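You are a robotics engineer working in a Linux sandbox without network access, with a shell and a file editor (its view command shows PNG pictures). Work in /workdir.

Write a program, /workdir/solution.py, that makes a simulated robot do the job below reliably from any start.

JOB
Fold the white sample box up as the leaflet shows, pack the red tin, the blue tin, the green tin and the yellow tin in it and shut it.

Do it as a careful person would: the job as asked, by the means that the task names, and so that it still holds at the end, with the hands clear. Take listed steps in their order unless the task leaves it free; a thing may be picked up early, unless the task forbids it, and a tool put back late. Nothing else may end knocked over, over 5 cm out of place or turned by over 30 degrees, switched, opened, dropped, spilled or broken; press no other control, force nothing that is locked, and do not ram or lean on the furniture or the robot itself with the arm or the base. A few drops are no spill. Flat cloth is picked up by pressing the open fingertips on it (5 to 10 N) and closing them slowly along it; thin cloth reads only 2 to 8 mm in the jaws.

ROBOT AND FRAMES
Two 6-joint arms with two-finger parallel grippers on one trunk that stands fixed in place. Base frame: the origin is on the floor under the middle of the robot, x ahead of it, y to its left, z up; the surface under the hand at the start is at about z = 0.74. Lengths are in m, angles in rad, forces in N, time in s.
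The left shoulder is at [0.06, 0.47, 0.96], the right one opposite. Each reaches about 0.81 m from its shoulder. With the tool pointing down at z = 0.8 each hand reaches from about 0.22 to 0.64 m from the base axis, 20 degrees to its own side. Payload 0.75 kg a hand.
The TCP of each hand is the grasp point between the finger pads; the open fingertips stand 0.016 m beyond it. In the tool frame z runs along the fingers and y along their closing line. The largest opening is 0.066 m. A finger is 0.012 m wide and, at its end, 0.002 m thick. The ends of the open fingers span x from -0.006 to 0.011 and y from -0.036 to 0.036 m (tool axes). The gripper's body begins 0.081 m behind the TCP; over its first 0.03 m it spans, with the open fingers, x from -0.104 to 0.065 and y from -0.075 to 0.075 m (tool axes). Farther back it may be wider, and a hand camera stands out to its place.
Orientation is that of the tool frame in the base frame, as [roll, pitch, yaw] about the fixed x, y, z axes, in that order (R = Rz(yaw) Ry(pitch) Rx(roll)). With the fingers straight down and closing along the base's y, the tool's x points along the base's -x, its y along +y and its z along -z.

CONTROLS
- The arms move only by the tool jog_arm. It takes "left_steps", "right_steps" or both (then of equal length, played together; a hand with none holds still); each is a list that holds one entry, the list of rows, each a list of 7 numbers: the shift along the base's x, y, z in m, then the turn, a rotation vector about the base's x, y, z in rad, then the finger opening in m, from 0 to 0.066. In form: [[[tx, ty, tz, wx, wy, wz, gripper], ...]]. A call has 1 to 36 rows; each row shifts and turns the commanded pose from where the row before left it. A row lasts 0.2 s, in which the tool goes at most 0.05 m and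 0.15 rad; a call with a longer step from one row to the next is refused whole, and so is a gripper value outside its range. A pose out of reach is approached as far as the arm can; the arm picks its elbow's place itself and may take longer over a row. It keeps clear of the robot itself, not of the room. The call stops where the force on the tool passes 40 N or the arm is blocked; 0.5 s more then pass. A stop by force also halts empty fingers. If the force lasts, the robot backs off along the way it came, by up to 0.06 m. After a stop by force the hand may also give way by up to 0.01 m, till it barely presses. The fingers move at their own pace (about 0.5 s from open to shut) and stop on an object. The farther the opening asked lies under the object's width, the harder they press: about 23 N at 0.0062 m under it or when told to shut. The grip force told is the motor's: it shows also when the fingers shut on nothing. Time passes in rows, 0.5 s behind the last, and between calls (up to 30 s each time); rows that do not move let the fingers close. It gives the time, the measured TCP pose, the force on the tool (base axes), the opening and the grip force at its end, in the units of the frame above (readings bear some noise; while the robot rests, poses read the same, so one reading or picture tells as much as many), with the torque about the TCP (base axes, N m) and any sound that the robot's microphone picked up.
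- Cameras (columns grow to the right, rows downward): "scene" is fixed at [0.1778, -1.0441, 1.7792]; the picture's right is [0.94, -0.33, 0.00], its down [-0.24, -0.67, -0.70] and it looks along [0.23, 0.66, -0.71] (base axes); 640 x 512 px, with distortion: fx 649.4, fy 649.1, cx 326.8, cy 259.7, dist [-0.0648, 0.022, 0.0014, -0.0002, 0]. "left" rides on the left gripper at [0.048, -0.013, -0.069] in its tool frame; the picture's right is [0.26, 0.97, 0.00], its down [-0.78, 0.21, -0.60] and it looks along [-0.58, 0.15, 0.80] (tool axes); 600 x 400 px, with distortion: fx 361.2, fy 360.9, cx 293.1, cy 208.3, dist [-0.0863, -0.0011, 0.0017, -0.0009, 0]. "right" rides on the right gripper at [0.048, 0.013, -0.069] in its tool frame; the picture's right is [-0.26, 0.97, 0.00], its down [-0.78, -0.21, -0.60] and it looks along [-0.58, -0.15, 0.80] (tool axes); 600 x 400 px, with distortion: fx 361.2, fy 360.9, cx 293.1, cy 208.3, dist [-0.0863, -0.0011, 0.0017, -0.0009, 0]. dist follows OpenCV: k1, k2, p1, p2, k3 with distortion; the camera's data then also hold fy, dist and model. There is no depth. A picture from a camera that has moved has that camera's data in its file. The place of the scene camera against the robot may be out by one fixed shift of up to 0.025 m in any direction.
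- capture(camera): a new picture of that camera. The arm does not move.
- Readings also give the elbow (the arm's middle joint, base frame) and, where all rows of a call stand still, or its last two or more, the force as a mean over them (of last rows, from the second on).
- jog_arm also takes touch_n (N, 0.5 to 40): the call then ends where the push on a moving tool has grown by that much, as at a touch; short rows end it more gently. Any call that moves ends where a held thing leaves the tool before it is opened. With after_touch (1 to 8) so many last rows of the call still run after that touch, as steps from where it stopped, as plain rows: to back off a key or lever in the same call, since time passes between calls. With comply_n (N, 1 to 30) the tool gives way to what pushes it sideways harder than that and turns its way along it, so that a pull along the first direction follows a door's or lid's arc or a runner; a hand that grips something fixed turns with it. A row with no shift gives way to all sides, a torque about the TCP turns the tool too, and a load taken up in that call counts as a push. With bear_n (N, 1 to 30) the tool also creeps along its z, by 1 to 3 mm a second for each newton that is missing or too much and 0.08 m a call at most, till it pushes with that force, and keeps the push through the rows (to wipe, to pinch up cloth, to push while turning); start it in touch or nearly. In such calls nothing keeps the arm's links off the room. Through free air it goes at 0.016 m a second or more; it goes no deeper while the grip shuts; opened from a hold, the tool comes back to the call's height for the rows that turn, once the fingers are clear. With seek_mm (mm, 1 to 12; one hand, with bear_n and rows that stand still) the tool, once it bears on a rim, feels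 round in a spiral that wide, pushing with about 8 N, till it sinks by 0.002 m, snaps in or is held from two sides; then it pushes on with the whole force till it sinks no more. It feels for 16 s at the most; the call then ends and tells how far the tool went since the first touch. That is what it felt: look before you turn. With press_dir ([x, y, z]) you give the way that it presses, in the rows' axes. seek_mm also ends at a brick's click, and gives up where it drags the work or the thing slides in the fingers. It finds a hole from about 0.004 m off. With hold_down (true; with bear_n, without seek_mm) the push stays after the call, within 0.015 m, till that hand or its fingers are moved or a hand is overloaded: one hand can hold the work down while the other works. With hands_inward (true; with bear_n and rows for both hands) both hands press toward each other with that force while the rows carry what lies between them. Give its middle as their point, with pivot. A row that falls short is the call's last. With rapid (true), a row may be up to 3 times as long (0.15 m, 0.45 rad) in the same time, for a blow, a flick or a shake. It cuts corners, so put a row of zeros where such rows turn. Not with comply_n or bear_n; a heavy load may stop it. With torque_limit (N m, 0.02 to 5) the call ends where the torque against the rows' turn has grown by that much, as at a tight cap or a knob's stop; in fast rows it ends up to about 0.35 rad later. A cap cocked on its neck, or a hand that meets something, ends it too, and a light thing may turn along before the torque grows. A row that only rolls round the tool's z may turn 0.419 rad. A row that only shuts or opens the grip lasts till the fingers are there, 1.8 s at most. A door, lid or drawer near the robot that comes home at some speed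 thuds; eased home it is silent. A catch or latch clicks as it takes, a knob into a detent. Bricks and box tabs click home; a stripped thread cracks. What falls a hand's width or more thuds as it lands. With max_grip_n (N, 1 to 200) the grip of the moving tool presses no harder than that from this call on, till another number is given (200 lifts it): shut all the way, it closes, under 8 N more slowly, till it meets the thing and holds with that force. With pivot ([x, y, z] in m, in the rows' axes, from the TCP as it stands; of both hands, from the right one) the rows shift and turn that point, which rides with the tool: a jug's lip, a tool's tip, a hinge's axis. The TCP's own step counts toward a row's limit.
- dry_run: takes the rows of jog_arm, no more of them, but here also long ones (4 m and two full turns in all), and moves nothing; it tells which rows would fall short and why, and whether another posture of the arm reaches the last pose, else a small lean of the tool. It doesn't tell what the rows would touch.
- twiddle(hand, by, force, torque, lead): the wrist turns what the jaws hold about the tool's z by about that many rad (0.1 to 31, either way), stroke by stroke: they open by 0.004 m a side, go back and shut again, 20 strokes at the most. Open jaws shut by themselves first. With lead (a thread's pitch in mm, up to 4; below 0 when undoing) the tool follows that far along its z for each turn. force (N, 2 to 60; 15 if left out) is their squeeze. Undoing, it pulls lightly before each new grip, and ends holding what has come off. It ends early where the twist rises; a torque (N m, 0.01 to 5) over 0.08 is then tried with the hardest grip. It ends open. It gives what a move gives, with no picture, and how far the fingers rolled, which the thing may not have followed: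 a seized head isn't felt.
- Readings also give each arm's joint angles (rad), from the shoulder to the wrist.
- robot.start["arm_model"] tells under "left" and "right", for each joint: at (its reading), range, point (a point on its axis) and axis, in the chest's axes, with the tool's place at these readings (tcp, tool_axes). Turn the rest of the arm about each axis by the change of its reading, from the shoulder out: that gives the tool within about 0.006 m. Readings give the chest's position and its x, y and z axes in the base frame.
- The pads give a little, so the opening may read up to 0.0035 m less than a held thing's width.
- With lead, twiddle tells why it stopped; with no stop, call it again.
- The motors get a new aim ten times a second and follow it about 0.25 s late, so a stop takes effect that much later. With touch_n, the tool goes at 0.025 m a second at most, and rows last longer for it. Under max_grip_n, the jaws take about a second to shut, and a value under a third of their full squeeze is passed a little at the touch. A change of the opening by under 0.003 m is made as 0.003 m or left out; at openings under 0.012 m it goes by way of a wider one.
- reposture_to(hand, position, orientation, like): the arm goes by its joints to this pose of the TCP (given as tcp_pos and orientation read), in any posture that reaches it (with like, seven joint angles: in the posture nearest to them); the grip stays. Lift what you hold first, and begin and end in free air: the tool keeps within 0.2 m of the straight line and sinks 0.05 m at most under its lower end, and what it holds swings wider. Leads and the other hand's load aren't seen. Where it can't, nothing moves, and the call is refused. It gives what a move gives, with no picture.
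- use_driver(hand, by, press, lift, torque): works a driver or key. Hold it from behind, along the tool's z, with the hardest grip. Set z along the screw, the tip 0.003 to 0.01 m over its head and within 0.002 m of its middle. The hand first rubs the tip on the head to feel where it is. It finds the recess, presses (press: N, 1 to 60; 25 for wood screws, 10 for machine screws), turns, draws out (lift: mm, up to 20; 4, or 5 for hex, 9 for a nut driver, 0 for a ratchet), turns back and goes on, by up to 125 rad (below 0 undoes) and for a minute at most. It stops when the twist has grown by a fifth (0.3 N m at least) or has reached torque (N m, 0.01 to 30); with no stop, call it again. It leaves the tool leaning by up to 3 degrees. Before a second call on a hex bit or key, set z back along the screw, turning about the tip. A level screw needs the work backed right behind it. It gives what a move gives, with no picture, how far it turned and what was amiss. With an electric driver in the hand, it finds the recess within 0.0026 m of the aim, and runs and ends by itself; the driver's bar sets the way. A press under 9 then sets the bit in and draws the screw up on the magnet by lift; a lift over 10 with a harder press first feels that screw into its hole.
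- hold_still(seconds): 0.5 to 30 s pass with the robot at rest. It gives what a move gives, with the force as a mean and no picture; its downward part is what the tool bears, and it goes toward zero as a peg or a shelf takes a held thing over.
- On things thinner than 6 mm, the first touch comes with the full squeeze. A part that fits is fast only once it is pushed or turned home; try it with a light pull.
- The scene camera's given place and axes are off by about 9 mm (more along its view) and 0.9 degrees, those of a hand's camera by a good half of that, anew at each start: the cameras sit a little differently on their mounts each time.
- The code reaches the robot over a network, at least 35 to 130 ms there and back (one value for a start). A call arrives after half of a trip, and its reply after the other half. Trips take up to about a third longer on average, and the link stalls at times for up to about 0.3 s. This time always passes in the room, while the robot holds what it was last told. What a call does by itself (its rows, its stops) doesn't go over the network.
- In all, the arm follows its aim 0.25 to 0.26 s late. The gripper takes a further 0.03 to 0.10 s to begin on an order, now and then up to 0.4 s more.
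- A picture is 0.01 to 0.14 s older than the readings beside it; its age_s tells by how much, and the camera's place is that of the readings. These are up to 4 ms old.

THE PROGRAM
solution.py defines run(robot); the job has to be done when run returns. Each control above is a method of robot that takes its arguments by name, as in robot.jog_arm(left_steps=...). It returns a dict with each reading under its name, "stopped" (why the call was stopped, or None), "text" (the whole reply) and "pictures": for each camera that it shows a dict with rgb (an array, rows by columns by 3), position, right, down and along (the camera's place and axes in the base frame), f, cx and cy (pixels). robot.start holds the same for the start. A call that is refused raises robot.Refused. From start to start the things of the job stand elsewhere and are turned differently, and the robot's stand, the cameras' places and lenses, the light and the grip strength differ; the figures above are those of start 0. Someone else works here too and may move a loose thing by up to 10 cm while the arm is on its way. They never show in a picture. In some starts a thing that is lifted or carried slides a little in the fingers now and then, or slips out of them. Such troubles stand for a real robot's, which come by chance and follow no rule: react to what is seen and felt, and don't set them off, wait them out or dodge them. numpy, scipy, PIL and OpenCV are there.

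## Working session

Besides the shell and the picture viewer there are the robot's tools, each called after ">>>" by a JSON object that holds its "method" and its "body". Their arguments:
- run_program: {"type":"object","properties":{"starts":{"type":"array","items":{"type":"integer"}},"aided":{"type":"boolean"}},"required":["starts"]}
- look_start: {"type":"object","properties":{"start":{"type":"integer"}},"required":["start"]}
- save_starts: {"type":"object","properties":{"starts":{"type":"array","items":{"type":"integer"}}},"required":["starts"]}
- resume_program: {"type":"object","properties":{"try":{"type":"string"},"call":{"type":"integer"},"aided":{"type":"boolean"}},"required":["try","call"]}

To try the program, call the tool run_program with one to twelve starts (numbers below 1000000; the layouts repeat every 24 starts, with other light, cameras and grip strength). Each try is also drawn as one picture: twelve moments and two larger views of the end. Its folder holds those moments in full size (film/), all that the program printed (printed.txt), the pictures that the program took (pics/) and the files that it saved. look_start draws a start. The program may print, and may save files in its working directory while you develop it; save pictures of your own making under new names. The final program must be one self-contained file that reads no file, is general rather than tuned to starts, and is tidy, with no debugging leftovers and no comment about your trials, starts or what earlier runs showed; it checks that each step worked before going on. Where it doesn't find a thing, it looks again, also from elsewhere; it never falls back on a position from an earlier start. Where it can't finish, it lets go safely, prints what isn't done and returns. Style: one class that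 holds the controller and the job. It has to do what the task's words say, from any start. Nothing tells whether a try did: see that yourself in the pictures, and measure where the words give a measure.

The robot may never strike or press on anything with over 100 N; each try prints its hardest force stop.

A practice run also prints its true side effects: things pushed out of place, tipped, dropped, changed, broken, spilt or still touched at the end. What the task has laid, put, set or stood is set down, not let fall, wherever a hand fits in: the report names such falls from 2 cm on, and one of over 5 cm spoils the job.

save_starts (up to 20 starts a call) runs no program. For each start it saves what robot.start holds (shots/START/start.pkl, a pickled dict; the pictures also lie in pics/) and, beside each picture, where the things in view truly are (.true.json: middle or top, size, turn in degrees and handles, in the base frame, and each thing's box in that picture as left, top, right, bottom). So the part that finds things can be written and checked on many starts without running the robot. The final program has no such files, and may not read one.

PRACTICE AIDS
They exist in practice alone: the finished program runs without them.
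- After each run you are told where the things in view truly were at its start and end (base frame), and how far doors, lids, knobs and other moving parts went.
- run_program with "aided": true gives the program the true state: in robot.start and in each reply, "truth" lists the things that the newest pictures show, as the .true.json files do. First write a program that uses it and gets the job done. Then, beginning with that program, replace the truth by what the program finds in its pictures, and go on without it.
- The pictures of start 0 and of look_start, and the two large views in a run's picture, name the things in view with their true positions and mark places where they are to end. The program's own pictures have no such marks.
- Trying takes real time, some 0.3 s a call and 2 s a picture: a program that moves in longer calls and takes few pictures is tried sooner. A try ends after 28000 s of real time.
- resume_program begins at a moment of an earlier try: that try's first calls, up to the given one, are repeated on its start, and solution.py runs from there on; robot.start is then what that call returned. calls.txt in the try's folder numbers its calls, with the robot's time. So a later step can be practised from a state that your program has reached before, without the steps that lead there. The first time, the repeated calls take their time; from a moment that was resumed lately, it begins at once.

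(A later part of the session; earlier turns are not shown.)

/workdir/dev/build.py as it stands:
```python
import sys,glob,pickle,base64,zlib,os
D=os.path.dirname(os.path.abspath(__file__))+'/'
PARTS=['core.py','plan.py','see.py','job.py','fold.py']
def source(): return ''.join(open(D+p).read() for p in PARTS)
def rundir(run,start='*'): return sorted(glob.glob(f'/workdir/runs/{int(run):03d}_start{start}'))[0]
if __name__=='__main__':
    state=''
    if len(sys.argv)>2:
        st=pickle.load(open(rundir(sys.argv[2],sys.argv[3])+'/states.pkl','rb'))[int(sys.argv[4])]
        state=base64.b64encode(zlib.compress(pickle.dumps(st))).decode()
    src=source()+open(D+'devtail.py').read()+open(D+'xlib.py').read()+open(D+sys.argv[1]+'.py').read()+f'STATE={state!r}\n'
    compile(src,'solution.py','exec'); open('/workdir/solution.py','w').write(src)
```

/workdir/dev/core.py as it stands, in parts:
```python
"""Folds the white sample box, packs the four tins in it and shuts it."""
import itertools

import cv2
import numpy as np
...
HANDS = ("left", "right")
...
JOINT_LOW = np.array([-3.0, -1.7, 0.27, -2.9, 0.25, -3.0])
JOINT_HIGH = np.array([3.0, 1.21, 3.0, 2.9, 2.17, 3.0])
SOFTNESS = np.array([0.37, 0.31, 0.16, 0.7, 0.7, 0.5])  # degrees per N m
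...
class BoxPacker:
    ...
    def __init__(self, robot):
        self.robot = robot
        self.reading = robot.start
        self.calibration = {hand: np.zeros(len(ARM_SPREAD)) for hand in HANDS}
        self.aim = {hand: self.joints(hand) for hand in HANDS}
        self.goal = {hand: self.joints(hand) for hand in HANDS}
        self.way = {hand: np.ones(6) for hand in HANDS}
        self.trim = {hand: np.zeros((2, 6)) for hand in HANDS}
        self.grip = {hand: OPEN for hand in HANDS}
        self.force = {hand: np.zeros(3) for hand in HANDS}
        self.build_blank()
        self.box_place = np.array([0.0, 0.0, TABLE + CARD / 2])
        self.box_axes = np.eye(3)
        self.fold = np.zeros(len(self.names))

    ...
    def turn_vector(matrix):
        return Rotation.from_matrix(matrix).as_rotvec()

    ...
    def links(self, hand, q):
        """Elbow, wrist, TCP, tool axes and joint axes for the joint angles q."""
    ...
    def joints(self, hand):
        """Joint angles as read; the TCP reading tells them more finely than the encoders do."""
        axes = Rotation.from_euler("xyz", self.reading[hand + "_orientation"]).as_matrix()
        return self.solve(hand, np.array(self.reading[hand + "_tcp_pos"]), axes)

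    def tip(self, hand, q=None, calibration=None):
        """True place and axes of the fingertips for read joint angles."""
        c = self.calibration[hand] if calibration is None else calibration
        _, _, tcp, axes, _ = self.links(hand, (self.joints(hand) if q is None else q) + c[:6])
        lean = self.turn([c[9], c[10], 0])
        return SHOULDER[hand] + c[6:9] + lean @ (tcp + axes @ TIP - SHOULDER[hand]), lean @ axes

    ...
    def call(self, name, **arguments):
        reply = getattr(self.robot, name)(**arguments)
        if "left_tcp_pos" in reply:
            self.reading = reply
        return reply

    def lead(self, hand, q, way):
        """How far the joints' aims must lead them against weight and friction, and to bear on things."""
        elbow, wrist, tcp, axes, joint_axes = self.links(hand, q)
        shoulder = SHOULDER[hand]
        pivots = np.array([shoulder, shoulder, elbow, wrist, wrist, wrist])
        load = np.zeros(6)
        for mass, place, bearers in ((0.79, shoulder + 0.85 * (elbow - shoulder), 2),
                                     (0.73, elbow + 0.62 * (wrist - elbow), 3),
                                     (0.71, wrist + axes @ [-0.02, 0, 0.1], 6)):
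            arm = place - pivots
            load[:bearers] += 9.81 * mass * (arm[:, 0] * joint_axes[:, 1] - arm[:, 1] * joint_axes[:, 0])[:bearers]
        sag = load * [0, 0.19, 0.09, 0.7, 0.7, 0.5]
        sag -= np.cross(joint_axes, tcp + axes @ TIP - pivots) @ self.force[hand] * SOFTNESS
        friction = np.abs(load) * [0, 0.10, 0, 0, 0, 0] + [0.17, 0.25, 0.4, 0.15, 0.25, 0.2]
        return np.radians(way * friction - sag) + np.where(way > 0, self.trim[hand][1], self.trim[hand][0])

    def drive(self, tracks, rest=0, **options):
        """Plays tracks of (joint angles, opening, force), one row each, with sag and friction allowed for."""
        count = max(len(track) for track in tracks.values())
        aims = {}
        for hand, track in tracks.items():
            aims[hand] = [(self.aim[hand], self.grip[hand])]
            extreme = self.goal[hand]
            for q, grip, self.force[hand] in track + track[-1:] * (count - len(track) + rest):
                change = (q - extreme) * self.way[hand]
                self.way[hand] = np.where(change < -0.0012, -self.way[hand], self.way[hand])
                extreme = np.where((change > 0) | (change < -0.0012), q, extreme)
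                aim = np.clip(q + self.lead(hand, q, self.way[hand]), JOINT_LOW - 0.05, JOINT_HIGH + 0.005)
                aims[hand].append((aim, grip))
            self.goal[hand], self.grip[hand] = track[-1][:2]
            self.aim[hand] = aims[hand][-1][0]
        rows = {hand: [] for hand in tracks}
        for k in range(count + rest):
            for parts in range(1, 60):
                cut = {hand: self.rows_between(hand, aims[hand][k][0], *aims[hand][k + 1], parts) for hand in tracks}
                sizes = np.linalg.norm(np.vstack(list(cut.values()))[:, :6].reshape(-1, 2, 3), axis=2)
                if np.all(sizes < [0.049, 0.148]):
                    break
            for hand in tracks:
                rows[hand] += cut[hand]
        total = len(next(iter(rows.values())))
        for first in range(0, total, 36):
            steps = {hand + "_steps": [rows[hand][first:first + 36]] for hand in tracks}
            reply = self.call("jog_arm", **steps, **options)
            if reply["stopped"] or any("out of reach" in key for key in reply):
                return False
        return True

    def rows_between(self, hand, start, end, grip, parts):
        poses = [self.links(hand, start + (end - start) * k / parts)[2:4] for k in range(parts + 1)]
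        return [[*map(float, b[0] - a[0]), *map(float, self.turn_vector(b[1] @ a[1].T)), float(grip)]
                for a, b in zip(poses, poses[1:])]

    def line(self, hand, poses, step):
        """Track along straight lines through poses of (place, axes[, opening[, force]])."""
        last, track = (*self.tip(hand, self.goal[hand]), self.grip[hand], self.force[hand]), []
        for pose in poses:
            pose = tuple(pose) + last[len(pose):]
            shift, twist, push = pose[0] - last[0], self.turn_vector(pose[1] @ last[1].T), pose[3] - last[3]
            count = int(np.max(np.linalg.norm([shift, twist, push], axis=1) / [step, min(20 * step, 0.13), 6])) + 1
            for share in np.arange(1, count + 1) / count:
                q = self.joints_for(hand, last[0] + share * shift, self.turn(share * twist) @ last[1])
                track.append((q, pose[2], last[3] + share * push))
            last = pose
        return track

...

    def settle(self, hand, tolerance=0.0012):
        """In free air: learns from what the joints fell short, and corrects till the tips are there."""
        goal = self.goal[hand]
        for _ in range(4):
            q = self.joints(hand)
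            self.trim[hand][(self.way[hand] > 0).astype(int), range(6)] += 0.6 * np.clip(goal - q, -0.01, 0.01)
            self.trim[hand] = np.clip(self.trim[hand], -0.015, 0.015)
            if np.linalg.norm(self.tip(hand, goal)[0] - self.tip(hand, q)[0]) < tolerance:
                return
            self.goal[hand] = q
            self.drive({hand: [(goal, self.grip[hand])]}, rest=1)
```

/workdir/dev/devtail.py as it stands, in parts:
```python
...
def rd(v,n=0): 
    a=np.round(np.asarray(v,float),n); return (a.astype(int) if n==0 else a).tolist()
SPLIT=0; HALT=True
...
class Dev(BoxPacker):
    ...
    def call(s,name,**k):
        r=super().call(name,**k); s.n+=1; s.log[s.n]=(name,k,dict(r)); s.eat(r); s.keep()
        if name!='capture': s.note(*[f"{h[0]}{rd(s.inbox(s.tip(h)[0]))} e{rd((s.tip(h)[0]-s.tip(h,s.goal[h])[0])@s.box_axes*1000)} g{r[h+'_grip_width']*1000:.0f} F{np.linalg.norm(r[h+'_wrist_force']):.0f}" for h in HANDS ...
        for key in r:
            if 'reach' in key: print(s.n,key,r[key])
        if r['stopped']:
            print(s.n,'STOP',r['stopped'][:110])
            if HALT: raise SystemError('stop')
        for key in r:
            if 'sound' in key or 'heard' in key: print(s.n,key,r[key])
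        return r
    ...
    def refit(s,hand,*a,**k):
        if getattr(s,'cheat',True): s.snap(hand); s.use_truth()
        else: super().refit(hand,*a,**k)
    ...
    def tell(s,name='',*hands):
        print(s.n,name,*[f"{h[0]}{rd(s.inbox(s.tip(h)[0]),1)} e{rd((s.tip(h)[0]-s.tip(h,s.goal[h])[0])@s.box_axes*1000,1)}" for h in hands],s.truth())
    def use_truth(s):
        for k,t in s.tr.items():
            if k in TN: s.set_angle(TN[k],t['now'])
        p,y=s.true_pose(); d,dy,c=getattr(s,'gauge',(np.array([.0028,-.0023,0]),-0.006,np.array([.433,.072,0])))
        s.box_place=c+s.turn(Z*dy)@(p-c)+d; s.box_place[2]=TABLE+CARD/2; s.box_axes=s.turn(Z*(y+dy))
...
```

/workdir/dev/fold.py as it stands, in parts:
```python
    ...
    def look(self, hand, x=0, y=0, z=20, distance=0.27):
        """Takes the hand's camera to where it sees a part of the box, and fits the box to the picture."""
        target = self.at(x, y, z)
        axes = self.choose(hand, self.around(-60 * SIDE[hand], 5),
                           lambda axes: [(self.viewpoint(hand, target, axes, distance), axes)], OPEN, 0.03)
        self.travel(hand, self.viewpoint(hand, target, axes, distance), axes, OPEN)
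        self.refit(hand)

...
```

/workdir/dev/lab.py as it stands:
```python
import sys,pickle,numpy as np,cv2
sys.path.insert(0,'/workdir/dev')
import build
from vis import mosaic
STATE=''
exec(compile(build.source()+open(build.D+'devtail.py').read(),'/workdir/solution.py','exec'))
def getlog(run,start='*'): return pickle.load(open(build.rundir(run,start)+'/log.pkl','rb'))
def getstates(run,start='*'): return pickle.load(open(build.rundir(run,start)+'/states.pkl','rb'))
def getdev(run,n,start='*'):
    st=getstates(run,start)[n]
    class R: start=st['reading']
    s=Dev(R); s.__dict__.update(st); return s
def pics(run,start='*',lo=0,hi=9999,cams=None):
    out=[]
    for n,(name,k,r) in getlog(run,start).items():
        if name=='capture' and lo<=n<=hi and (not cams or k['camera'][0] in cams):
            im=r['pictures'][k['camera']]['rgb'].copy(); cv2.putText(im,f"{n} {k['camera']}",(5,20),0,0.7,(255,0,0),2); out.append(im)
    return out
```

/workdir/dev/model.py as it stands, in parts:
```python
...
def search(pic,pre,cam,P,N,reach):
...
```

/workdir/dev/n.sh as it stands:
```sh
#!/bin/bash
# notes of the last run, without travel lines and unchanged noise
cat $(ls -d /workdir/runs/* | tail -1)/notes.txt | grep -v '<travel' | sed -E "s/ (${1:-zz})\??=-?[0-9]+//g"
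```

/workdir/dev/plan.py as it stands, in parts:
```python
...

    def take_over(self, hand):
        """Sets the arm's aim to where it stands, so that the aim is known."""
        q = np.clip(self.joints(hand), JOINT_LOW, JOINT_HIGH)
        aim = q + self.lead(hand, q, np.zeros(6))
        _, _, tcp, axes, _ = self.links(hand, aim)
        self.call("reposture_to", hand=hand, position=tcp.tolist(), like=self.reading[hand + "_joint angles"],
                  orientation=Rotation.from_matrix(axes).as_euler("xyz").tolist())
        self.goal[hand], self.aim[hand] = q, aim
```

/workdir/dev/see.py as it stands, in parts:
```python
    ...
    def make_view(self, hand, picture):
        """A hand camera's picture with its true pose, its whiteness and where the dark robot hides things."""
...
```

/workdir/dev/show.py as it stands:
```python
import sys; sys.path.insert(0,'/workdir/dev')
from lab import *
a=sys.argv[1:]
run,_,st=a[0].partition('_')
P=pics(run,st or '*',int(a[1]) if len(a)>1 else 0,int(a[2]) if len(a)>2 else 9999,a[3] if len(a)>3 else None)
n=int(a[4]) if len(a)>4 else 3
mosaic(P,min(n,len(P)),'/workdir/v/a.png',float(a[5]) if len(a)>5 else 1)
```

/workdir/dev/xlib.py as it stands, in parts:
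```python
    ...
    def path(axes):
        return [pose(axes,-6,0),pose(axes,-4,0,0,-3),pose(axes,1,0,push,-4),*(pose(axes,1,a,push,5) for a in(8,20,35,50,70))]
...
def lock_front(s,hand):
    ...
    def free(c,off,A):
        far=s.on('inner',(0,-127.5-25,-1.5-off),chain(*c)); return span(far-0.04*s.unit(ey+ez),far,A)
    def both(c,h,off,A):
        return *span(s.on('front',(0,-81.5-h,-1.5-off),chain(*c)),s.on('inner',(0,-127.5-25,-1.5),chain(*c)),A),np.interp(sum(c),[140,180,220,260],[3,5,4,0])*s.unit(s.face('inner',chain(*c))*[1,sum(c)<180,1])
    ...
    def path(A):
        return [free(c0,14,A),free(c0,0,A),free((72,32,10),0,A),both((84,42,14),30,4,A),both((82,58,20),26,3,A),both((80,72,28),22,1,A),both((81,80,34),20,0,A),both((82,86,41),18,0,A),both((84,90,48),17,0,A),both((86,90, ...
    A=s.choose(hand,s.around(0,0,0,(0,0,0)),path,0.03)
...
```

View /workdir/start0/pics/000_scene.png

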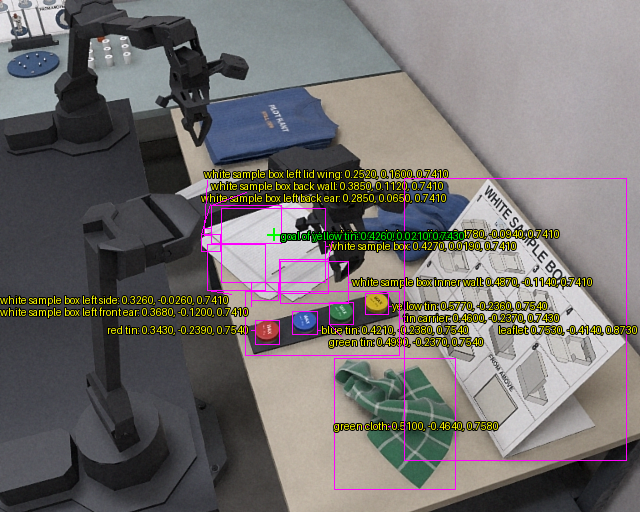

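```bash
cd /workdir && python3 - <<'E'
import re
p='dev/core.py'; s=open(p).read()
a=s.index('    def drive(self'); b=s.index('    def line(self')
s=s[:a]+'''    def drive(self, tracks, rest=0, **options):
        """Plays tracks of (joint angles, opening, force), one row each, with sag and friction allowed for."""
        tracks = {hand: [(self.goal[hand], self.grip[hand], self.force[hand])] for hand in self.astray} | tracks
        count = max(len(track) for track in tracks.values()) + rest
        aims = [{} for _ in range(count)]
        for hand, track in tracks.items():
            extreme = self.goal[hand]
            for aim, (q, grip, self.force[hand]) in zip(aims, track + track[-1:] * count):
                change = (q - extreme) * self.way[hand]
                self.way[hand] = np.where(change < -0.0012, -self.way[hand], self.way[hand])
                extreme = np.where((change > 0) | (change < -0.0012), q, extreme)
                aim[hand] = np.clip(q + self.lead(hand, q, self.way[hand]), JOINT_LOW - 0.05, JOINT_HIGH + 0.005), grip
            self.goal[hand], self.grip[hand] = track[-1][:2]
        return self.play(aims, options)

    def play(self, aims, options):
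        """Sends the arms through their aims; false if they were stopped by more than card leaving the fingers."""
        self.astray = ()
        while aims:
            rows, sent, sources = {hand: [] for hand in aims[0]}, dict(self.aim), []
            for number, aim in enumerate(aims):
                for step in self.steps_to(aim, sent)[:36 - len(sources)]:
                    for hand, q in step.items():
                        rows[hand].append(self.row(hand, sent[hand], q) + [float(aim[hand][1])])
                    sent.update(step)
                    sources.append(number)
            reply = self.call("jog_arm", **{hand + "_steps": [rows[hand]] for hand in rows}, **options)
            if not reply["stopped"]:
                self.aim = sent
                whole = all(np.allclose(sent[hand], q) for hand, (q, _) in aims[sources[-1]].items())
                aims = aims[sources[-1] + whole:]
                continue
            before, self.aim = self.aim, {hand: self.joints(hand) for hand in HANDS}
            row = re.search(r"in row (\\d+)", reply["text"])
            if "held thing" not in reply["stopped"] or not row:
                self.astray = HANDS
                for hand in rows:
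                    self.goal[hand], self.force[hand] = self.aim[hand], 0 * Z
                return False
            aims = [{hand: (before[hand], self.grip[hand]) for hand in HANDS} | aim
                    for aim in aims[sources[int(row.group(1)) - 1]:]]
        return True

    def steps_to(self, aim, start):
        """The way to an aim in as few equal steps as the rows' limits allow."""
        for parts in itertools.count(1):
            steps = [{hand: start[hand] + (q - start[hand]) * k / parts for hand, (q, _) in aim.items()}
                     for k in range(parts + 1)]
            rows = [self.row(hand, a[hand], b[hand]) for a, b in zip(steps, steps[1:]) for hand in aim]
            if np.all(np.linalg.norm(np.reshape(rows, (-1, 2, 3)), axis=2) < [0.049, 0.148]):
                return steps[1:]

    def row(self, hand, start, end):
        (here, here_axes), (there, there_axes) = (self.links(hand, q)[2:4] for q in (start, end))
        return [*map(float, there - here), *map(float, self.turn_vector(there_axes @ here_axes.T))]

'''+s[b:]
a=s.index('\n    def settle(self'); s=s[:a]
s=s.replace("import itertools\n","import itertools\nimport re\n")
s=s.replace("        self.trim = {hand: np.zeros((2, 6)) for hand in HANDS}\n","        self.astray = ()\n")
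s=s.replace(" + np.where(way > 0, self.trim[hand][1], self.trim[hand][0])","")
open(p,'w').write(s)
p='dev/devtail.py'; s=open(p).read()
s=s.replace("if HALT: raise","if HALT and 'held thing' not in r['stopped']: raise")
open(p,'w').write(s)
p='dev/xlib.py'; s=open(p).read()
a=s.index("        return [free(c0,14,A)"); b=s.index("\n",a)
s=s[:a]+"        return [free(c0,14,A),free(c0,0,A),free((72,32,6),0,A),both((85,42,8),30,4,A),both((86,60,10),26,3,A),both((86,78,12),22,2,A),both((86,95,14),20,2,A),both((87,97,28),18,1,A),both((88,96,42),17,1,A),both((89,94,56),16,0,A),both((90,92,70),15,0,A),both((90,90,80),14,0,A),both((90,90,88),14,0,A)]"+s[b:]
open(p,'w').write(s)
E
cat > dev/x9.py <<'E'
def exp(s):
    global SPLIT
    s.use_truth(); SPLIT=2
    lock_front(s,'right'); s.refit('right'); s.tell(); s.look('right',0,-60); s.tell()
E
python3 --version; python3 dev/build.py x9 31 7 219 && python3 dev/fake.py | tail; python3 - <<'E'
import sys; sys.path.insert(0,'/workdir/dev')
from lab import *
L=getlog(31); print(repr(L[228][2]['stopped']))
E
```

```text
Python 3.13.15
234  box [404, 2, 741] y0 t0 sL?=87 feL?=83 beL?=83 front?=45 rim?=25 inner?=2 sR?=88 beR?=84 feR?=84
235  box [404, 2, 741] y0 t0 sL?=87 feL?=83 beL?=83 front?=45 rim?=25 inner?=2 sR?=88 beR?=84 feR?=84
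'stopped in row 2 (right hand): the held thing left the tool; the commanded pose is now the measured one'
```

>>> {"method": "resume_program", "body": {"try": "031_start7", "call": 219, "aided": true}}

```text
start 7: the program ran to its end; ended at 614 s after 19 calls; force stops 0; side effects: sample box is still touched; picture: runs/032_start7/film.png
truly, at the start (base frame, m): white sample box middle [0.433, 0.072, 0.741], turned 1.0 degrees; red tin middle [0.402, -0.24, 0.754], turned -100.0 degrees; white sample box inside top [0.433, 0.074, 0.743], turned 1.0 degrees; blue tin middle [0.479, -0.237, 0.754], turned -91.0 degrees; green tin middle [0.557, -0.234, 0.754], turned -82.0 degrees; yellow tin middle [0.635, -0.231, 0.754], turned -73.0 degrees; white sample box left side middle [0.321, 0.07, 0.741], turned to 0.0 degrees (shut 90.0, open 0.0); tin carrier middle [0.518, -0.235, 0.743], turned -88.0 degrees; green cloth middle [0.51, -0.414, 0.758], its own corners [[0.488, -0.306, 0.741], [0.493, -0.423, 0.745], [0.501, -0.579, 0.741], [0.6, -0.346, 0.741]], 38% lying open; white sample box left front ear middle [0.324, -0.032, 0.741], turned to -0.0 degrees (shut 90.0, open 0.0); white sample box left back ear middle [0.32, 0.17, 0.741], turned to 0.0 degrees (shut 90.0, open 0.0); white sample box front wall middle [0.435, -0.029, 0.741], turned to -0.0 degrees (shut 90.0, open 0.0); white sample box wall top middle [0.436, -0.052, 0.741], turned to -0.0 degrees (shut 90.0, open 0.0); white sample box back wall middle [0.43, 0.174, 0.741], turned to -0.0 degrees (shut 90.0, open 0.0); white sample box inner wall middle [0.436, -0.074, 0.741], turned to -0.0 degrees (shut 90.0, open 0.0); white sample box right side middle [0.544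, 0.075, 0.741], turned to 0.0 degrees (shut 90.0, open 0.0)
truly, at the end (base frame, m): white sample box middle [0.405, 0.003, 0.741], turned 1.0 degrees; red tin middle [0.402, -0.24, 0.754], turned -100.0 degrees; white sample box inside top [0.405, 0.005, 0.743], turned 1.0 degrees; blue tin middle [0.479, -0.237, 0.754], turned -91.0 degrees; green tin middle [0.557, -0.234, 0.754], turned -82.0 degrees; yellow tin middle [0.635, -0.231, 0.754], turned -73.0 degrees; white sample box back wall middle [0.404, 0.104, 0.742], turned to 0.1 degrees (shut 90.0, open 0.0); white sample box left back ear middle [0.335, 0.083, 0.761], turned to 83.0 degrees (shut 90.0, open 0.0); white sample box right back ear middle [0.473, 0.084, 0.761], turned to 83.9 degrees (shut 90.0, open 0.0); white sample box left side middle [0.314, 0.002, 0.761], turned to 90.1 degrees (shut 90.0, open 0.0); white sample box right side middle [0.496, 0.004, 0.761], turned to 90.1 degrees (shut 90.0, open 0.0); white sample box lid middle [0.403, 0.2, 0.742], turned to -0.1 degrees (shut 90.0, open 0.0); white sample box inner wall middle [0.406, -0.087, 0.791], turned to 31.7 degrees (shut 90.0, open 0.0); white sample box front wall middle [0.406, -0.091, 0.757], turned to 50.0 degrees (shut 90.0, open 0.0); white sample box left front ear middle [0.339, -0.077, 0.761], turned to 86.8 degrees (shut 90.0, open 0.0); white sample box wall top middle [0.406, -0.103, 0.775], turned to 56.6 degrees (shut 90.0, open 0.0)
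truly, parts that move: white sample box left side turns from 90 (shut) to 0 (open) degrees: 0 at the start, 0 to 90.1 on the way, 90.1 at the end; white sample box left front ear turns from 90 (shut) to 0 (open) degrees: -0 at the start, -0 to 146.2 on the way, 86.8 at the end; white sample box left back ear turns from 90 (shut) to 0 (open) degrees: 0 at the start, 0 to 83 on the way, 83 at the end; white sample box front wall turns from 90 (shut) to 0 (open) degrees: -0 at the start, -0 to 90.7 on the way, 50 at the end; white sample box wall top turns from 90 (shut) to 0 (open) degrees: -0 at the start, -0 to 97.9 on the way, 56.6 at the end; white sample box back wall turns from 90 (shut) to 0 (open) degrees: -0 at the start, -0 to 0.4 on the way, 0.1 at the end; white sample box inner wall turns from 90 (shut) to 0 (open) degrees: -0 at the start, -0 to 58.9 on the way, 31.7 at the end; white sample box right side turns from 90 (shut) to 0 (open) degrees: 0 at the start, 0 to 90.1 on the way, 90.1 at the end
225 STOP stopped in row 4 (right hand): the held thing left the tool; the commanded pose is now the measured one
236  box [405, 3, 741] y1 t0 sL=90 feL?=89 beL=83 front=50 rim=57 inner=32 sR=90 beR=84 feR=87
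238  box [405, 3, 741] y1 t0 sL=90 feL=87 beL=83 front=50 rim=57 inner=32 sR=90 beR=84 feR?=87
== end @238 t=614
```

```bash
cd /workdir && dev/n.sh 'beL|beR' | tail -25; python3 dev/show.py 32 0 999 lr 3 1
```

```text
220: r[-1, -148, 81] e[-1, 0, 1] g40 F6 box [404, 2, 741] y0 t0 sL=87 feL=83 front=45 rim=25 inner=2 sR=88 feR=84 <play
221: r[1, -149, 41] e[1, -1, 0] g40 F13 box [404, 1, 741] y0 t0 sL=87 feL=83 front=45 rim=25 inner=2 sR=88 feR=84 <play
222: l[1, 48, 6] e[3, -4, 4] g0 F26 r[1, -101, 54] e[1, -2, -1] g40 F15 box [404, 1, 741] y0 t0 sL=87 feL=88 front=74 rim=29 inner=2 sR=88 feR=88 <play
223: l[1, 48, 6] e[3, -4, 4] g0 F20 r[0, -72, 43] e[0, 0, 1] g43 F7 box [404, 1, 741] y0 t0 sL=87 feL=90 front=91 rim=49 inner=8 sR=88 feR=90 <play
224: l[1, 48, 6] e[3, -4, 4] g0 F22 r[1, -69, 27] e[1, 1, -1] g38 F15 box [404, 1, 741] y0 t0 sL=90 feL=90 front=90 rim=94 inner=10 sR=90 feR=90 <play
225: l[1, 47, 6] e[3, -4, 4] g0 F4 r[1, -69, 23] e[1, 2, 2] g29 F1 box [404, 1, 741] y0 t0 sL=90 feL=89 front=88 rim=97 inner=30 sR=90 feR=89 <play
226: l[0, 48, 6] e[2, -3, 4] g0 F14 r[0, -69, 27] e[0, 2, 6] g28 F18 box [404, 2, 741] y0 t0 sL=90 feL=89 front=87 rim=97 inner=26 sR=90 feR=89 <play
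227: l[1, 48, 6] e[3, -3, 4] g0 F14 r[1, -72, 26] e[1, 2, 9] g19 F8 box [404, 2, 741] y0 t0 sL=90 feL=89 front=88 rim=98 inner=48 sR=90 feR=89 <play
228: l[1, 49, 6] e[3, -3, 4] g0 F14 r[3, -74, 27] e[3, 4, 11] g15 F18 box [405, 3, 742] y1 t0 sL=90 feL=89 front=88 rim=98 inner=59 sR=90 feR=89 <play
230: l[1, 49, 6] e[3, -3, 4] g0 F14 r[3, -74, 27] e[3, 4, 11] g15 F21 box [405, 3, 742] y1 t0 sL=90 feL=89 front=88 rim=98 inner=59 sR=90 feR?=89 <play
231: box [405, 3, 742] y1 t0 sL=90 feL=89 front=88 rim=98 inner=59 sR=90 feR?=89 <lock_front
234: l[1, 49, 6] e[3, -3, 4] g0 F14 r[3, -73, 28] e[3, 5, 13] g40 F18 box [405, 3, 741] y1 t0 sL=90 feL?=89 front=84 rim=85 inner=42 sR=90 feR?=89 <play
235: r[4, -73, 77] e[4, 4, 11] g40 F8 box [405, 3, 741] y1 t0 sL=90 feL?=89 front=50 rim=57 inner=32 sR=90 feR?=89 <play
237: r[-54, -119, 182] e[4, 6, 12] g66 F18 box [405, 3, 741] y1 t0 sL=90 feL?=89 front=50 rim=57 inner=32 sR=90 feR=87 <play
```

View /workdir/v/a.png

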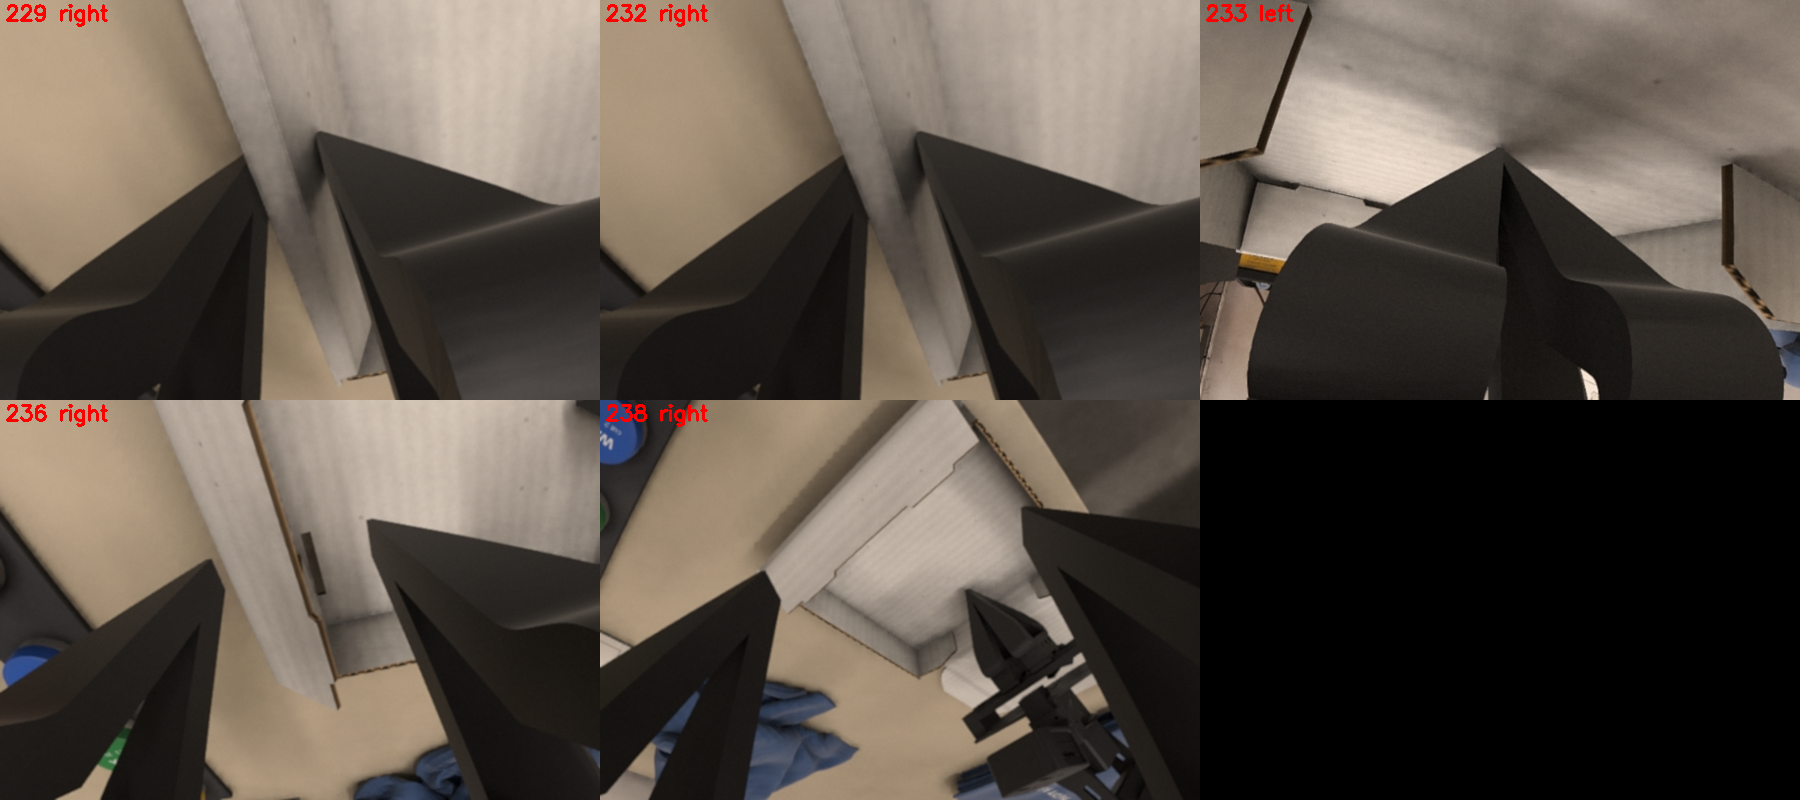

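```bash
cd /workdir && python3 - <<'E'
import sys; sys.path.insert(0,'/workdir/dev')
from lab import *
for n in (225,235,237):
    s=getdev(32,n)
    for h in HANDS:
        s.force[h]=0*Z
        q=s.joints(h); l=s.lead(h,q,np.zeros(6))
        print(n,h,'lead deg',rd(np.degrees(l),2),'mm',rd((s.tip(h,q+l)[0]-s.tip(h,q)[0])*1000,1),'err deg',rd(np.degrees(q-s.goal[h]),2),s.reading[h+'_wrist_force'])
L=getlog(32)
for n in (224,225,226): print(n,np.array(L[n][1]['right_steps'][0])*1000, L[n][2]['right_tcp_pos'],L[n][2]['time_s'])
E
```

```text
225 left lead deg [0.0, -1.45, -0.23, -0.17, 0.16, 0.0] mm [4.7, -4.9, 15.3] err deg [-0.09, -0.05, -0.31, -2.11, -0.01, 1.82] [3.3, -2.1, 0.3]
225 right lead deg [0.0, -1.55, -0.28, -0.01, -0.15, -0.01] mm [5.4, 5.2, 15.8] err deg [-0.77, -0.95, 1.81, 3.24, -2.46, -3.06] [0.2, -1.0, 0.1]
235 left lead deg [0.0, -1.45, -0.23, -0.17, 0.14, 0.0] mm [4.8, -4.9, 15.3] err deg [-0.12, -0.15, -0.55, 0.48, -0.28, -0.52] [1.4, -0.6, 14.5]
235 right lead deg [0.0, -1.59, -0.3, -0.08, -0.09, -0.0] mm [4.1, 4.1, 16.2] err deg [0.08, -0.86, -0.68, -0.19, 0.15, -0.21] [-1.4, -2.4, -8.0]
237 left lead deg [0.0, -1.45, -0.23, -0.17, 0.14, 0.0] mm [4.8, -4.9, 15.3] err deg [-0.12, -0.15, -0.55, 0.48, -0.28, -0.52] [1.7, -1.1, 14.7]
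237 right lead deg [0.0, -1.26, -0.31, 0.02, -0.16, 0.0] mm [1.9, 2.2, 11.8] err deg [-0.58, -0.03, -2.23, 1.46, 1.29, -1.1] [11.8, 13.0, -0.3]
224 [[ -3.3928  -1.7994 -21.2872 -96.6083  23.6325  -5.3921  40.591 ]
 [  0.6764   1.7269  -3.5482 -75.077   -2.6101  -3.3425  40.591 ]
 [ -1.1726   0.983   -1.1309 -61.0445   4.4339   2.1921  36.5144]
 [  0.5027   1.065   -1.1631 -60.8075  -2.7602  -2.2227  36.5144]
 [  0.4558   1.0623  -1.2713 -61.092   -2.5429  -2.272   36.5144]] [0.4059, -0.0694, 0.7818] 598.7
225 [[  0.4474   1.1066  -1.2868 -56.8311  -2.8238  -2.1778  31.5808]
 [  0.4226   1.1052  -1.3684 -56.9928  -2.7719  -2.2887  31.5808]
 [  0.4952   0.6003  -0.3369 -51.5171  -3.0383  -2.2627  27.5533]
 [  0.4652   0.5865  -0.4035 -51.6488  -2.9886  -2.3515  27.5533]] [0.4067, -0.0666, 0.7791] 600.4
226 [[  0.2991   1.5203  -0.3215 -46.7741  -8.3531  -0.8539  27.5533]] [0.4065, -0.0656, 0.7829] 601.7
```

```bash
cd /workdir && python3 - <<'E'
p='dev/core.py'; s=open(p).read()
s=s.replace("""            before, self.aim = self.aim, {hand: self.joints(hand) for hand in HANDS}
""","""            before = dict(self.aim)
            for hand in HANDS:
                self.take_over(hand)
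""")
s=s.replace("self.goal[hand], self.force[hand] = self.aim[hand], 0 * Z","self.goal[hand], self.force[hand] = self.joints(hand), 0 * Z")
s=s.replace("def lead(self, hand, q, way):","def lead(self, hand, q, way, force):").replace("@ self.force[hand] * SOFTNESS","@ force * SOFTNESS")
s=s.replace("""for aim, (q, grip, self.force[hand]) in zip""","""for aim, (q, grip, force) in zip""")
s=s.replace("""                aim[hand] = np.clip(q + self.lead(hand, q, self.way[hand]), JOINT_LOW - 0.05, JOINT_HIGH + 0.005), grip
            self.goal[hand], self.grip[hand] = track[-1][:2]""","""                lead = self.lead(hand, q, self.way[hand], force)
                aim[hand] = np.clip(q + lead, JOINT_LOW - 0.05, JOINT_HIGH + 0.005), grip
            self.goal[hand], self.grip[hand], self.force[hand] = track[-1]""")
s=s.replace("""    def steps_to(""",'''    def take_over(self, hand):
        """Sets the arm's aim so that it stays where it stands, and the aim is known."""
        q = np.clip(self.joints(hand), JOINT_LOW, JOINT_HIGH)
        self.aim[hand] = q + self.lead(hand, q, 0, 0 * Z)
        _, _, tcp, axes, _ = self.links(hand, self.aim[hand])
        try:
            self.call("reposture_to", hand=hand, position=tcp.tolist(), like=self.reading[hand + "_joint angles"],
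                      orientation=Rotation.from_matrix(axes).as_euler("xyz").tolist())
            self.unsure.discard(hand)
        except self.robot.Refused as e:
            print(e)
            self.unsure.add(hand)

    def steps_to(''')
s=s.replace("        self.astray = ()\n        self.grip","        self.astray, self.unsure = (), set(HANDS)\n        self.grip")
open(p,'w').write(s)
p='dev/plan.py'; s=open(p).read()
s=s[:s.index("\n    def take_over")]
open(p,'w').write(s)
p='dev/devtail.py'; s=open(p).read()
s=s.replace("('call','drive','move','press')","('call','drive','move','press','play')")
open(p,'w').write(s)
E
python3 dev/build.py x9 31 7 219 && python3 dev/fake.py | tail -3
```

```text
234  box [404, 2, 741] y0 t0 sL?=87 feL?=83 beL?=83 front?=45 rim?=25 inner?=2 sR?=88 beR?=84 feR?=84
235  box [404, 2, 741] y0 t0 sL?=87 feL?=83 beL?=83 front?=45 rim?=25 inner?=2 sR?=88 beR?=84 feR?=84
```

>>> {"method": "resume_program", "body": {"try": "031_start7", "call": 219, "aided": true}}

```text
start 7: the program ran to its end; ended at 615 s after 21 calls; force stops 0; side effects: sample box is still touched; picture: runs/033_start7/film.png
truly, at the start (base frame, m): white sample box middle [0.433, 0.072, 0.741], turned 1.0 degrees; red tin middle [0.402, -0.24, 0.754], turned -100.0 degrees; white sample box inside top [0.433, 0.074, 0.743], turned 1.0 degrees; blue tin middle [0.479, -0.237, 0.754], turned -91.0 degrees; green tin middle [0.557, -0.234, 0.754], turned -82.0 degrees; yellow tin middle [0.635, -0.231, 0.754], turned -73.0 degrees; white sample box left side middle [0.321, 0.07, 0.741], turned to 0.0 degrees (shut 90.0, open 0.0); tin carrier middle [0.518, -0.235, 0.743], turned -88.0 degrees; green cloth middle [0.51, -0.414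, 0.758], its own corners [[0.488, -0.306, 0.741], [0.493, -0.423, 0.745], [0.501, -0.579, 0.741], [0.6, -0.346, 0.741]], 38% lying open; white sample box left front ear middle [0.324, -0.032, 0.741], turned to -0.0 degrees (shut 90.0, open 0.0); white sample box left back ear middle [0.32, 0.17, 0.741], turned to 0.0 degrees (shut 90.0, open 0.0); white sample box front wall middle [0.435, -0.029, 0.741], turned to -0.0 degrees (shut 90.0, open 0.0); white sample box wall top middle [0.436, -0.052, 0.741], turned to -0.0 degrees (shut 90.0, open 0.0); white sample box back wall middle [0.43, 0.174, 0.741], turned to -0.0 degrees (shut 90.0, open 0.0); white sample box inner wall middle [0.436, -0.074, 0.741], turned to -0.0 degrees (shut 90.0, open 0.0); white sample box right side middle [0.544, 0.075, 0.741], turned to 0.0 degrees (shut 90.0, open 0.0)
truly, at the end (base frame, m): white sample box middle [0.404, 0.002, 0.741], turned 0.0 degrees; red tin middle [0.402, -0.24, 0.754], turned -100.0 degrees; white sample box inside top [0.404, 0.003, 0.743], turned 0.0 degrees; blue tin middle [0.479, -0.237, 0.754], turned -91.0 degrees; green tin middle [0.557, -0.234, 0.754], turned -82.0 degrees; yellow tin middle [0.635, -0.231, 0.754], turned -73.0 degrees; white sample box back wall middle [0.404, 0.103, 0.741], turned to 0.0 degrees (shut 90.0, open 0.0); white sample box left back ear middle [0.335, 0.083, 0.761], turned to 83.0 degrees (shut 90.0, open 0.0); white sample box right back ear middle [0.473, 0.082, 0.761], turned to 83.9 degrees (shut 90.0, open 0.0); white sample box left side middle [0.312, 0.002, 0.761], turned to 90.1 degrees (shut 90.0, open 0.0); white sample box right side middle [0.495, 0.002, 0.761], turned to 90.0 degrees (shut 90.0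, open 0.0); white sample box lid middle [0.404, 0.199, 0.741], turned to -0.0 degrees (shut 90.0, open 0.0); white sample box inner wall middle [0.404, -0.089, 0.791], turned to 32.4 degrees (shut 90.0, open 0.0); white sample box front wall middle [0.404, -0.093, 0.757], turned to 50.0 degrees (shut 90.0, open 0.0); white sample box left front ear middle [0.337, -0.078, 0.761], turned to 86.7 degrees (shut 90.0, open 0.0); white sample box wall top middle [0.404, -0.104, 0.775], turned to 56.1 degrees (shut 90.0, open 0.0)
truly, parts that move: white sample box left side turns from 90 (shut) to 0 (open) degrees: 0 at the start, 0 to 90.1 on the way, 90.1 at the end; white sample box left front ear turns from 90 (shut) to 0 (open) degrees: -0 at the start, -0 to 90.1 on the way, 86.7 at the end; white sample box left back ear turns from 90 (shut) to 0 (open) degrees: 0 at the start, 0 to 83 on the way, 83 at the end; white sample box front wall turns from 90 (shut) to 0 (open) degrees: -0 at the start, -0 to 90.7 on the way, 50 at the end; white sample box wall top turns from 90 (shut) to 0 (open) degrees: -0 at the start, -0 to 97.5 on the way, 56.1 at the end; white sample box back wall turns from 90 (shut) to 0 (open) degrees: -0 at the start, -0 to -0 on the way, 0 at the end; white sample box inner wall turns from 90 (shut) to 0 (open) degrees: -0 at the start, -0 to 60.3 on the way, 32.4 at the end; white sample box right side turns from 90 (shut) to 0 (open) degrees: 0 at the start, 0 to 90 on the way, 90 at the end
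225 STOP stopped in row 4 (right hand): the held thing left the tool; the commanded pose is now the measured one
238  box [404, 2, 741] y0 t0 sL=90 feL=87 beL=83 front=50 rim=56 inner=32 sR=90 beR=84 feR=87
240  box [404, 2, 741] y0 t0 sL=90 feL=87 beL=83 front=50 rim=56 inner=32 sR=90 beR=84 feR?=87
== end @240 t=615
```

```bash
cd /workdir && dev/n.sh 'beL|beR' | tail -25; tail -25 $(ls -d runs/* | tail -1)/calls.txt | cut -c1-150
```

```text
221: r[1, -149, 41] e[1, -1, 0] g40 F14 box [404, 1, 741] y0 t0 sL=87 feL=83 front=45 rim=25 inner=2 sR=88 feR=84 <come_down
222: l[1, 48, 6] e[3, -4, 4] g0 F25 r[1, -101, 54] e[1, -2, -1] g40 F16 box [404, 1, 741] y0 t0 sL=87 feL=88 front=74 rim=29 inner=2 sR=88 feR=88 <work
223: l[1, 48, 6] e[3, -4, 4] g0 F21 r[0, -72, 42] e[0, 0, 1] g43 F5 box [404, 1, 741] y0 t0 sL=87 feL=90 front=91 rim=49 inner=8 sR=88 feR=90 <work
224: l[1, 48, 6] e[3, -4, 4] g0 F22 r[0, -69, 28] e[0, 1, -1] g38 F16 box [404, 1, 741] y0 t0 sL=90 feL=90 front=90 rim=94 inner=10 sR=90 feR=90 <work
225: l[1, 47, 6] e[3, -4, 4] g0 F4 r[1, -69, 23] e[1, 2, 2] g28 F3 box [404, 1, 741] y0 t0 sL=90 feL=89 front=88 rim=98 inner=31 sR=90 feR=89 <work
226: box [404, 1, 741] y0 t0 sL=90 feL=89 front=88 rim=98 inner=31 sR=90 feR=89 <take_over
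227: box [404, 1, 741] y0 t0 sL=90 feL=89 front=88 rim=98 inner=31 sR=90 feR=89 <take_over
228: l[1, 48, 6] e[3, -4, 4] g0 F19 r[0, -71, 22] e[0, 0, 2] g28 F17 box [404, 2, 741] y0 t0 sL=90 feL=89 front=88 rim=97 inner=36 sR=90 feR=89 <work
229: l[1, 48, 6] e[3, -4, 4] g0 F20 r[0, -74, 21] e[0, 1, 4] g17 F22 box [404, 2, 741] y0 t0 sL=90 feL=89 front=88 rim=97 inner=60 sR=90 feR=89 <work
230: l[1, 48, 6] e[3, -4, 4] g0 F21 r[0, -74, 21] e[0, 4, 5] g17 F18 box [404, 2, 741] y0 t0 sL=90 feL=89 front=88 rim=97 inner=60 sR=90 feR=89 <work
232: l[1, 48, 6] e[3, -4, 4] g0 F21 r[0, -74, 21] e[0, 4, 5] g17 F17 box [404, 2, 741] y0 t0 sL=90 feL=89 front=88 rim=97 inner=60 sR=90 feR?=89 <work
233: box [404, 2, 741] y0 t0 sL=90 feL=89 front=88 rim=97 inner=60 sR=90 feR?=89 <lock_front
236: l[1, 48, 6] e[3, -4, 4] g0 F21 r[0, -74, 21] e[0, 4, 5] g40 F7 box [404, 2, 741] y0 t0 sL=90 feL=89 front=87 rim=91 inner=46 sR=90 feR?=89 <work
237: r[-1, -78, 64] e[-1, 0, -1] g40 F9 box [404, 2, 741] y0 t0 sL=90 feL=87 front=50 rim=56 inner=32 sR=90 feR?=89 <lift_off
216 583.5 s hold_still
217 585.7 s jog_arm
218 587.5 s jog_arm
219 587.5 s capture
220 589.6 s jog_arm
221 591.4 s jog_arm
222 594.8 s jog_arm
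223 597.1 s jog_arm
224 598.7 s jog_arm
225 600.6 s jog_arm
226 601.4 s reposture_to
227 602.2 s reposture_to
228 603.5 s jog_arm
229 604.5 s jog_arm
230 605.5 s jog_arm
231 605.5 s capture
232 606.4 s jog_arm
233 608.9 s hold_still
234 608.9 s capture
235 609.0 s capture
236 610.0 s jog_arm
237 611.8 s jog_arm
238 611.8 s capture
239 615.0 s jog_arm
240 615.1 s capture
```

```bash
cd /workdir
python3 - <<'E'
import sys; sys.path.insert(0,'/workdir/dev')
from lab import *
L=getlog(33); s=getdev(33,235); s.use_truth()
v=s.make_view('left',L[235][2]['pictures']['left'])
im=v['rgb'][140:300,0:200]; im=cv2.resize(im,None,fx=6,fy=6,interpolation=cv2.INTER_CUBIC)
cv2.imwrite('v/a.png',im[:,:,::-1])
for k,t in s.tr.items():
    if 'pivot' in t: print(k,t)
print(L[233][2]['text'])
E
```

```text
left side {'name': 'white sample box left side', 'centre': [0.312, 0.002, 0.761], 'moves': 'turns', 'axis': [0.0, 1.0, 0.0], 'pivot': [0.312, 0.002, 0.741], 'now': 90.1, 'shut_open': [90.0, 0.0], 'n': 235}
left front ear {'name': 'white sample box left front ear', 'centre': [0.337, -0.077, 0.761], 'handles': [[0.355, -0.077, 0.753]], 'moves': 'turns', 'axis': [0.0, 0.0, 1.0], 'pivot': [0.312, -0.077, 0.762], 'now': 89.4, 'shut_open': [90.0, 0.0], 'n': 235}
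left back ear {'name': 'white sample box left back ear', 'centre': [0.335, 0.083, 0.761], 'handles': [[0.351, 0.085, 0.753]], 'moves': 'turns', 'axis': [0.0, 0.0, -1.0], 'pivot': [0.312, 0.08, 0.762], 'now': 83.0, 'shut_open': [90.0, 0.0], 'n': 235}
front wall {'name': 'white sample box front wall', 'centre': [0.404, -0.081, 0.761], 'moves': 'turns', 'axis': [-1.0, 0.0, 0.0], 'pivot': [0.404, -0.08, 0.742], 'now': 88.3, 'shut_open': [90.0, 0.0], 'n': 235}
wall top {'name': 'white sample box wall top', 'centre': [0.404, -0.078, 0.78], 'moves': 'turns', 'axis': [-1.0, 0.0, 0.0], 'pivot': [0.404, -0.081, 0.78], 'now': 96.7, 'shut_open': [90.0, 0.0], 'n': 235}
back wall {'name': 'white sample box back wall', 'centre': [0.404, 0.103, 0.741], 'moves': 'turns', 'axis': [1.0, 0.0, 0.0], 'pivot': [0.404, 0.083, 0.741], 'now': 0.0, 'shut_open': [90.0, 0.0], 'n': 235}
inner wall {'name': 'white sample box inner wall', 'centre': [0.404, -0.066, 0.762], 'handles': [[0.404, -0.062, 0.752]], 'moves': 'turns', 'axis': [-1.0, 0.0, 0.0], 'pivot': [0.404, -0.074, 0.78], 'now': 60.3, 'shut_open': [90.0, 0.0], 'n': 235}
right side {'name': 'white sample box right side', 'centre': [0.495, 0.002, 0.761], 'moves': 'turns', 'axis': [0.0, -1.0, 0.0], 'pivot': [0.495, 0.002, 0.741], 'now': 90.0, 'shut_open': [90.0, 0.0], 'n': 235}
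left lid wing {'name': 'white sample box left lid wing', 'centre': [0.302, 0.203, 0.742], 'handles': [[0.293, 0.212, 0.742]], 'moves': 'turns', 'axis': [0.01, 1.0, 0.0], 'pivot': [0.316, 0.201, 0.741], 'now': 0.0, 'shut_open': [90.0, 0.0], 'n': 205}
lid flap {'name': 'white sample box lid flap', 'centre': [0.403, 0.293, 0.741], 'handles': [[0.403, 0.301, 0.741]], 'moves': 'turns', 'axis': [1.0, -0.01, 0.0], 'pivot': [0.403, 0.278, 0.741], 'now': 0.0, 'shut_open': [90.0, 0.0], 'n': 202}
lid {'name': 'white sample box lid', 'centre': [0.404, 0.199, 0.741], 'moves': 'turns', 'axis': [1.0, 0.0, 0.0], 'pivot': [0.404, 0.122, 0.741], 'now': -0.0, 'shut_open': [90.0, 0.0], 'n': 235}
right lid wing {'name': 'white sample box right lid wing', 'centre': [0.505, 0.204, 0.742], 'handles': [[0.514, 0.213, 0.742]], 'moves': 'turns', 'axis': [-0.02, -1.0, 0.0], 'pivot': [0.491, 0.202, 0.741], 'now': 0.0, 'shut_open': [90.0, 0.0], 'n': 188}
right back ear {'name': 'white sample box right back ear', 'centre': [0.473, 0.082, 0.761], 'handles': [[0.457, 0.084, 0.757]], 'moves': 'turns', 'axis': [0.0, 0.0, 1.0], 'pivot': [0.495, 0.08, 0.762], 'now': 83.9, 'shut_open': [90.0, 0.0], 'n': 235}
right front ear {'name': 'white sample box right front ear', 'centre': [0.471, -0.077, 0.761], 'handles': [[0.453, -0.077, 0.757]], 'moves': 'turns', 'axis': [0.0, 0.0, -1.0], 'pivot': [0.495, -0.077, 0.762], 'now': 89.4, 'shut_open': [90.0, 0.0], 'n': 230}
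time_s: 608.9
left_tcp_pos: [0.4129, 0.0577, 0.7658]
left_orientation: [-3.129, 0.738, 1.747]
left_wrist_force: [-1.5, 1.0, 21.2]
left_mean force: [-1.62, 0.94, 21.21]
left_wrist_torque: [-0.08, 0.02, -0.01]
left_grip_width: 0.0
left_gripper_force: 15.6
left_joint angles: [0.7, 0.724, 0.0, 1.73, 1.401, 0.463, -1.937]
left_elbow: [0.2459, 0.313, 1.145]
right_tcp_pos: [0.407, -0.0677, 0.7777]
right_orientation: [3.128, 0.044, 3.124]
right_wrist_force: [-8.9, -10.6, 5.1]
right_mean force: [-10.17, -11.45, 4.52]
right_wrist_torque: [0.76, -0.15, -0.04]
right_grip_width: 0.0167
right_gripper_force: 21.8
right_joint angles: [0.869, 0.822, 0.0, 1.25, -0.03, 1.033, 0.899]
right_elbow: [0.2279, -0.271, 1.121]
chest position: [-0.0004, -0.0001, 0.9601]
chest axes: [[1.0, 0.0, 0.0004], [0.0, 1.0, 0.0], [-0.0004, 0.0, 1.0]]
```

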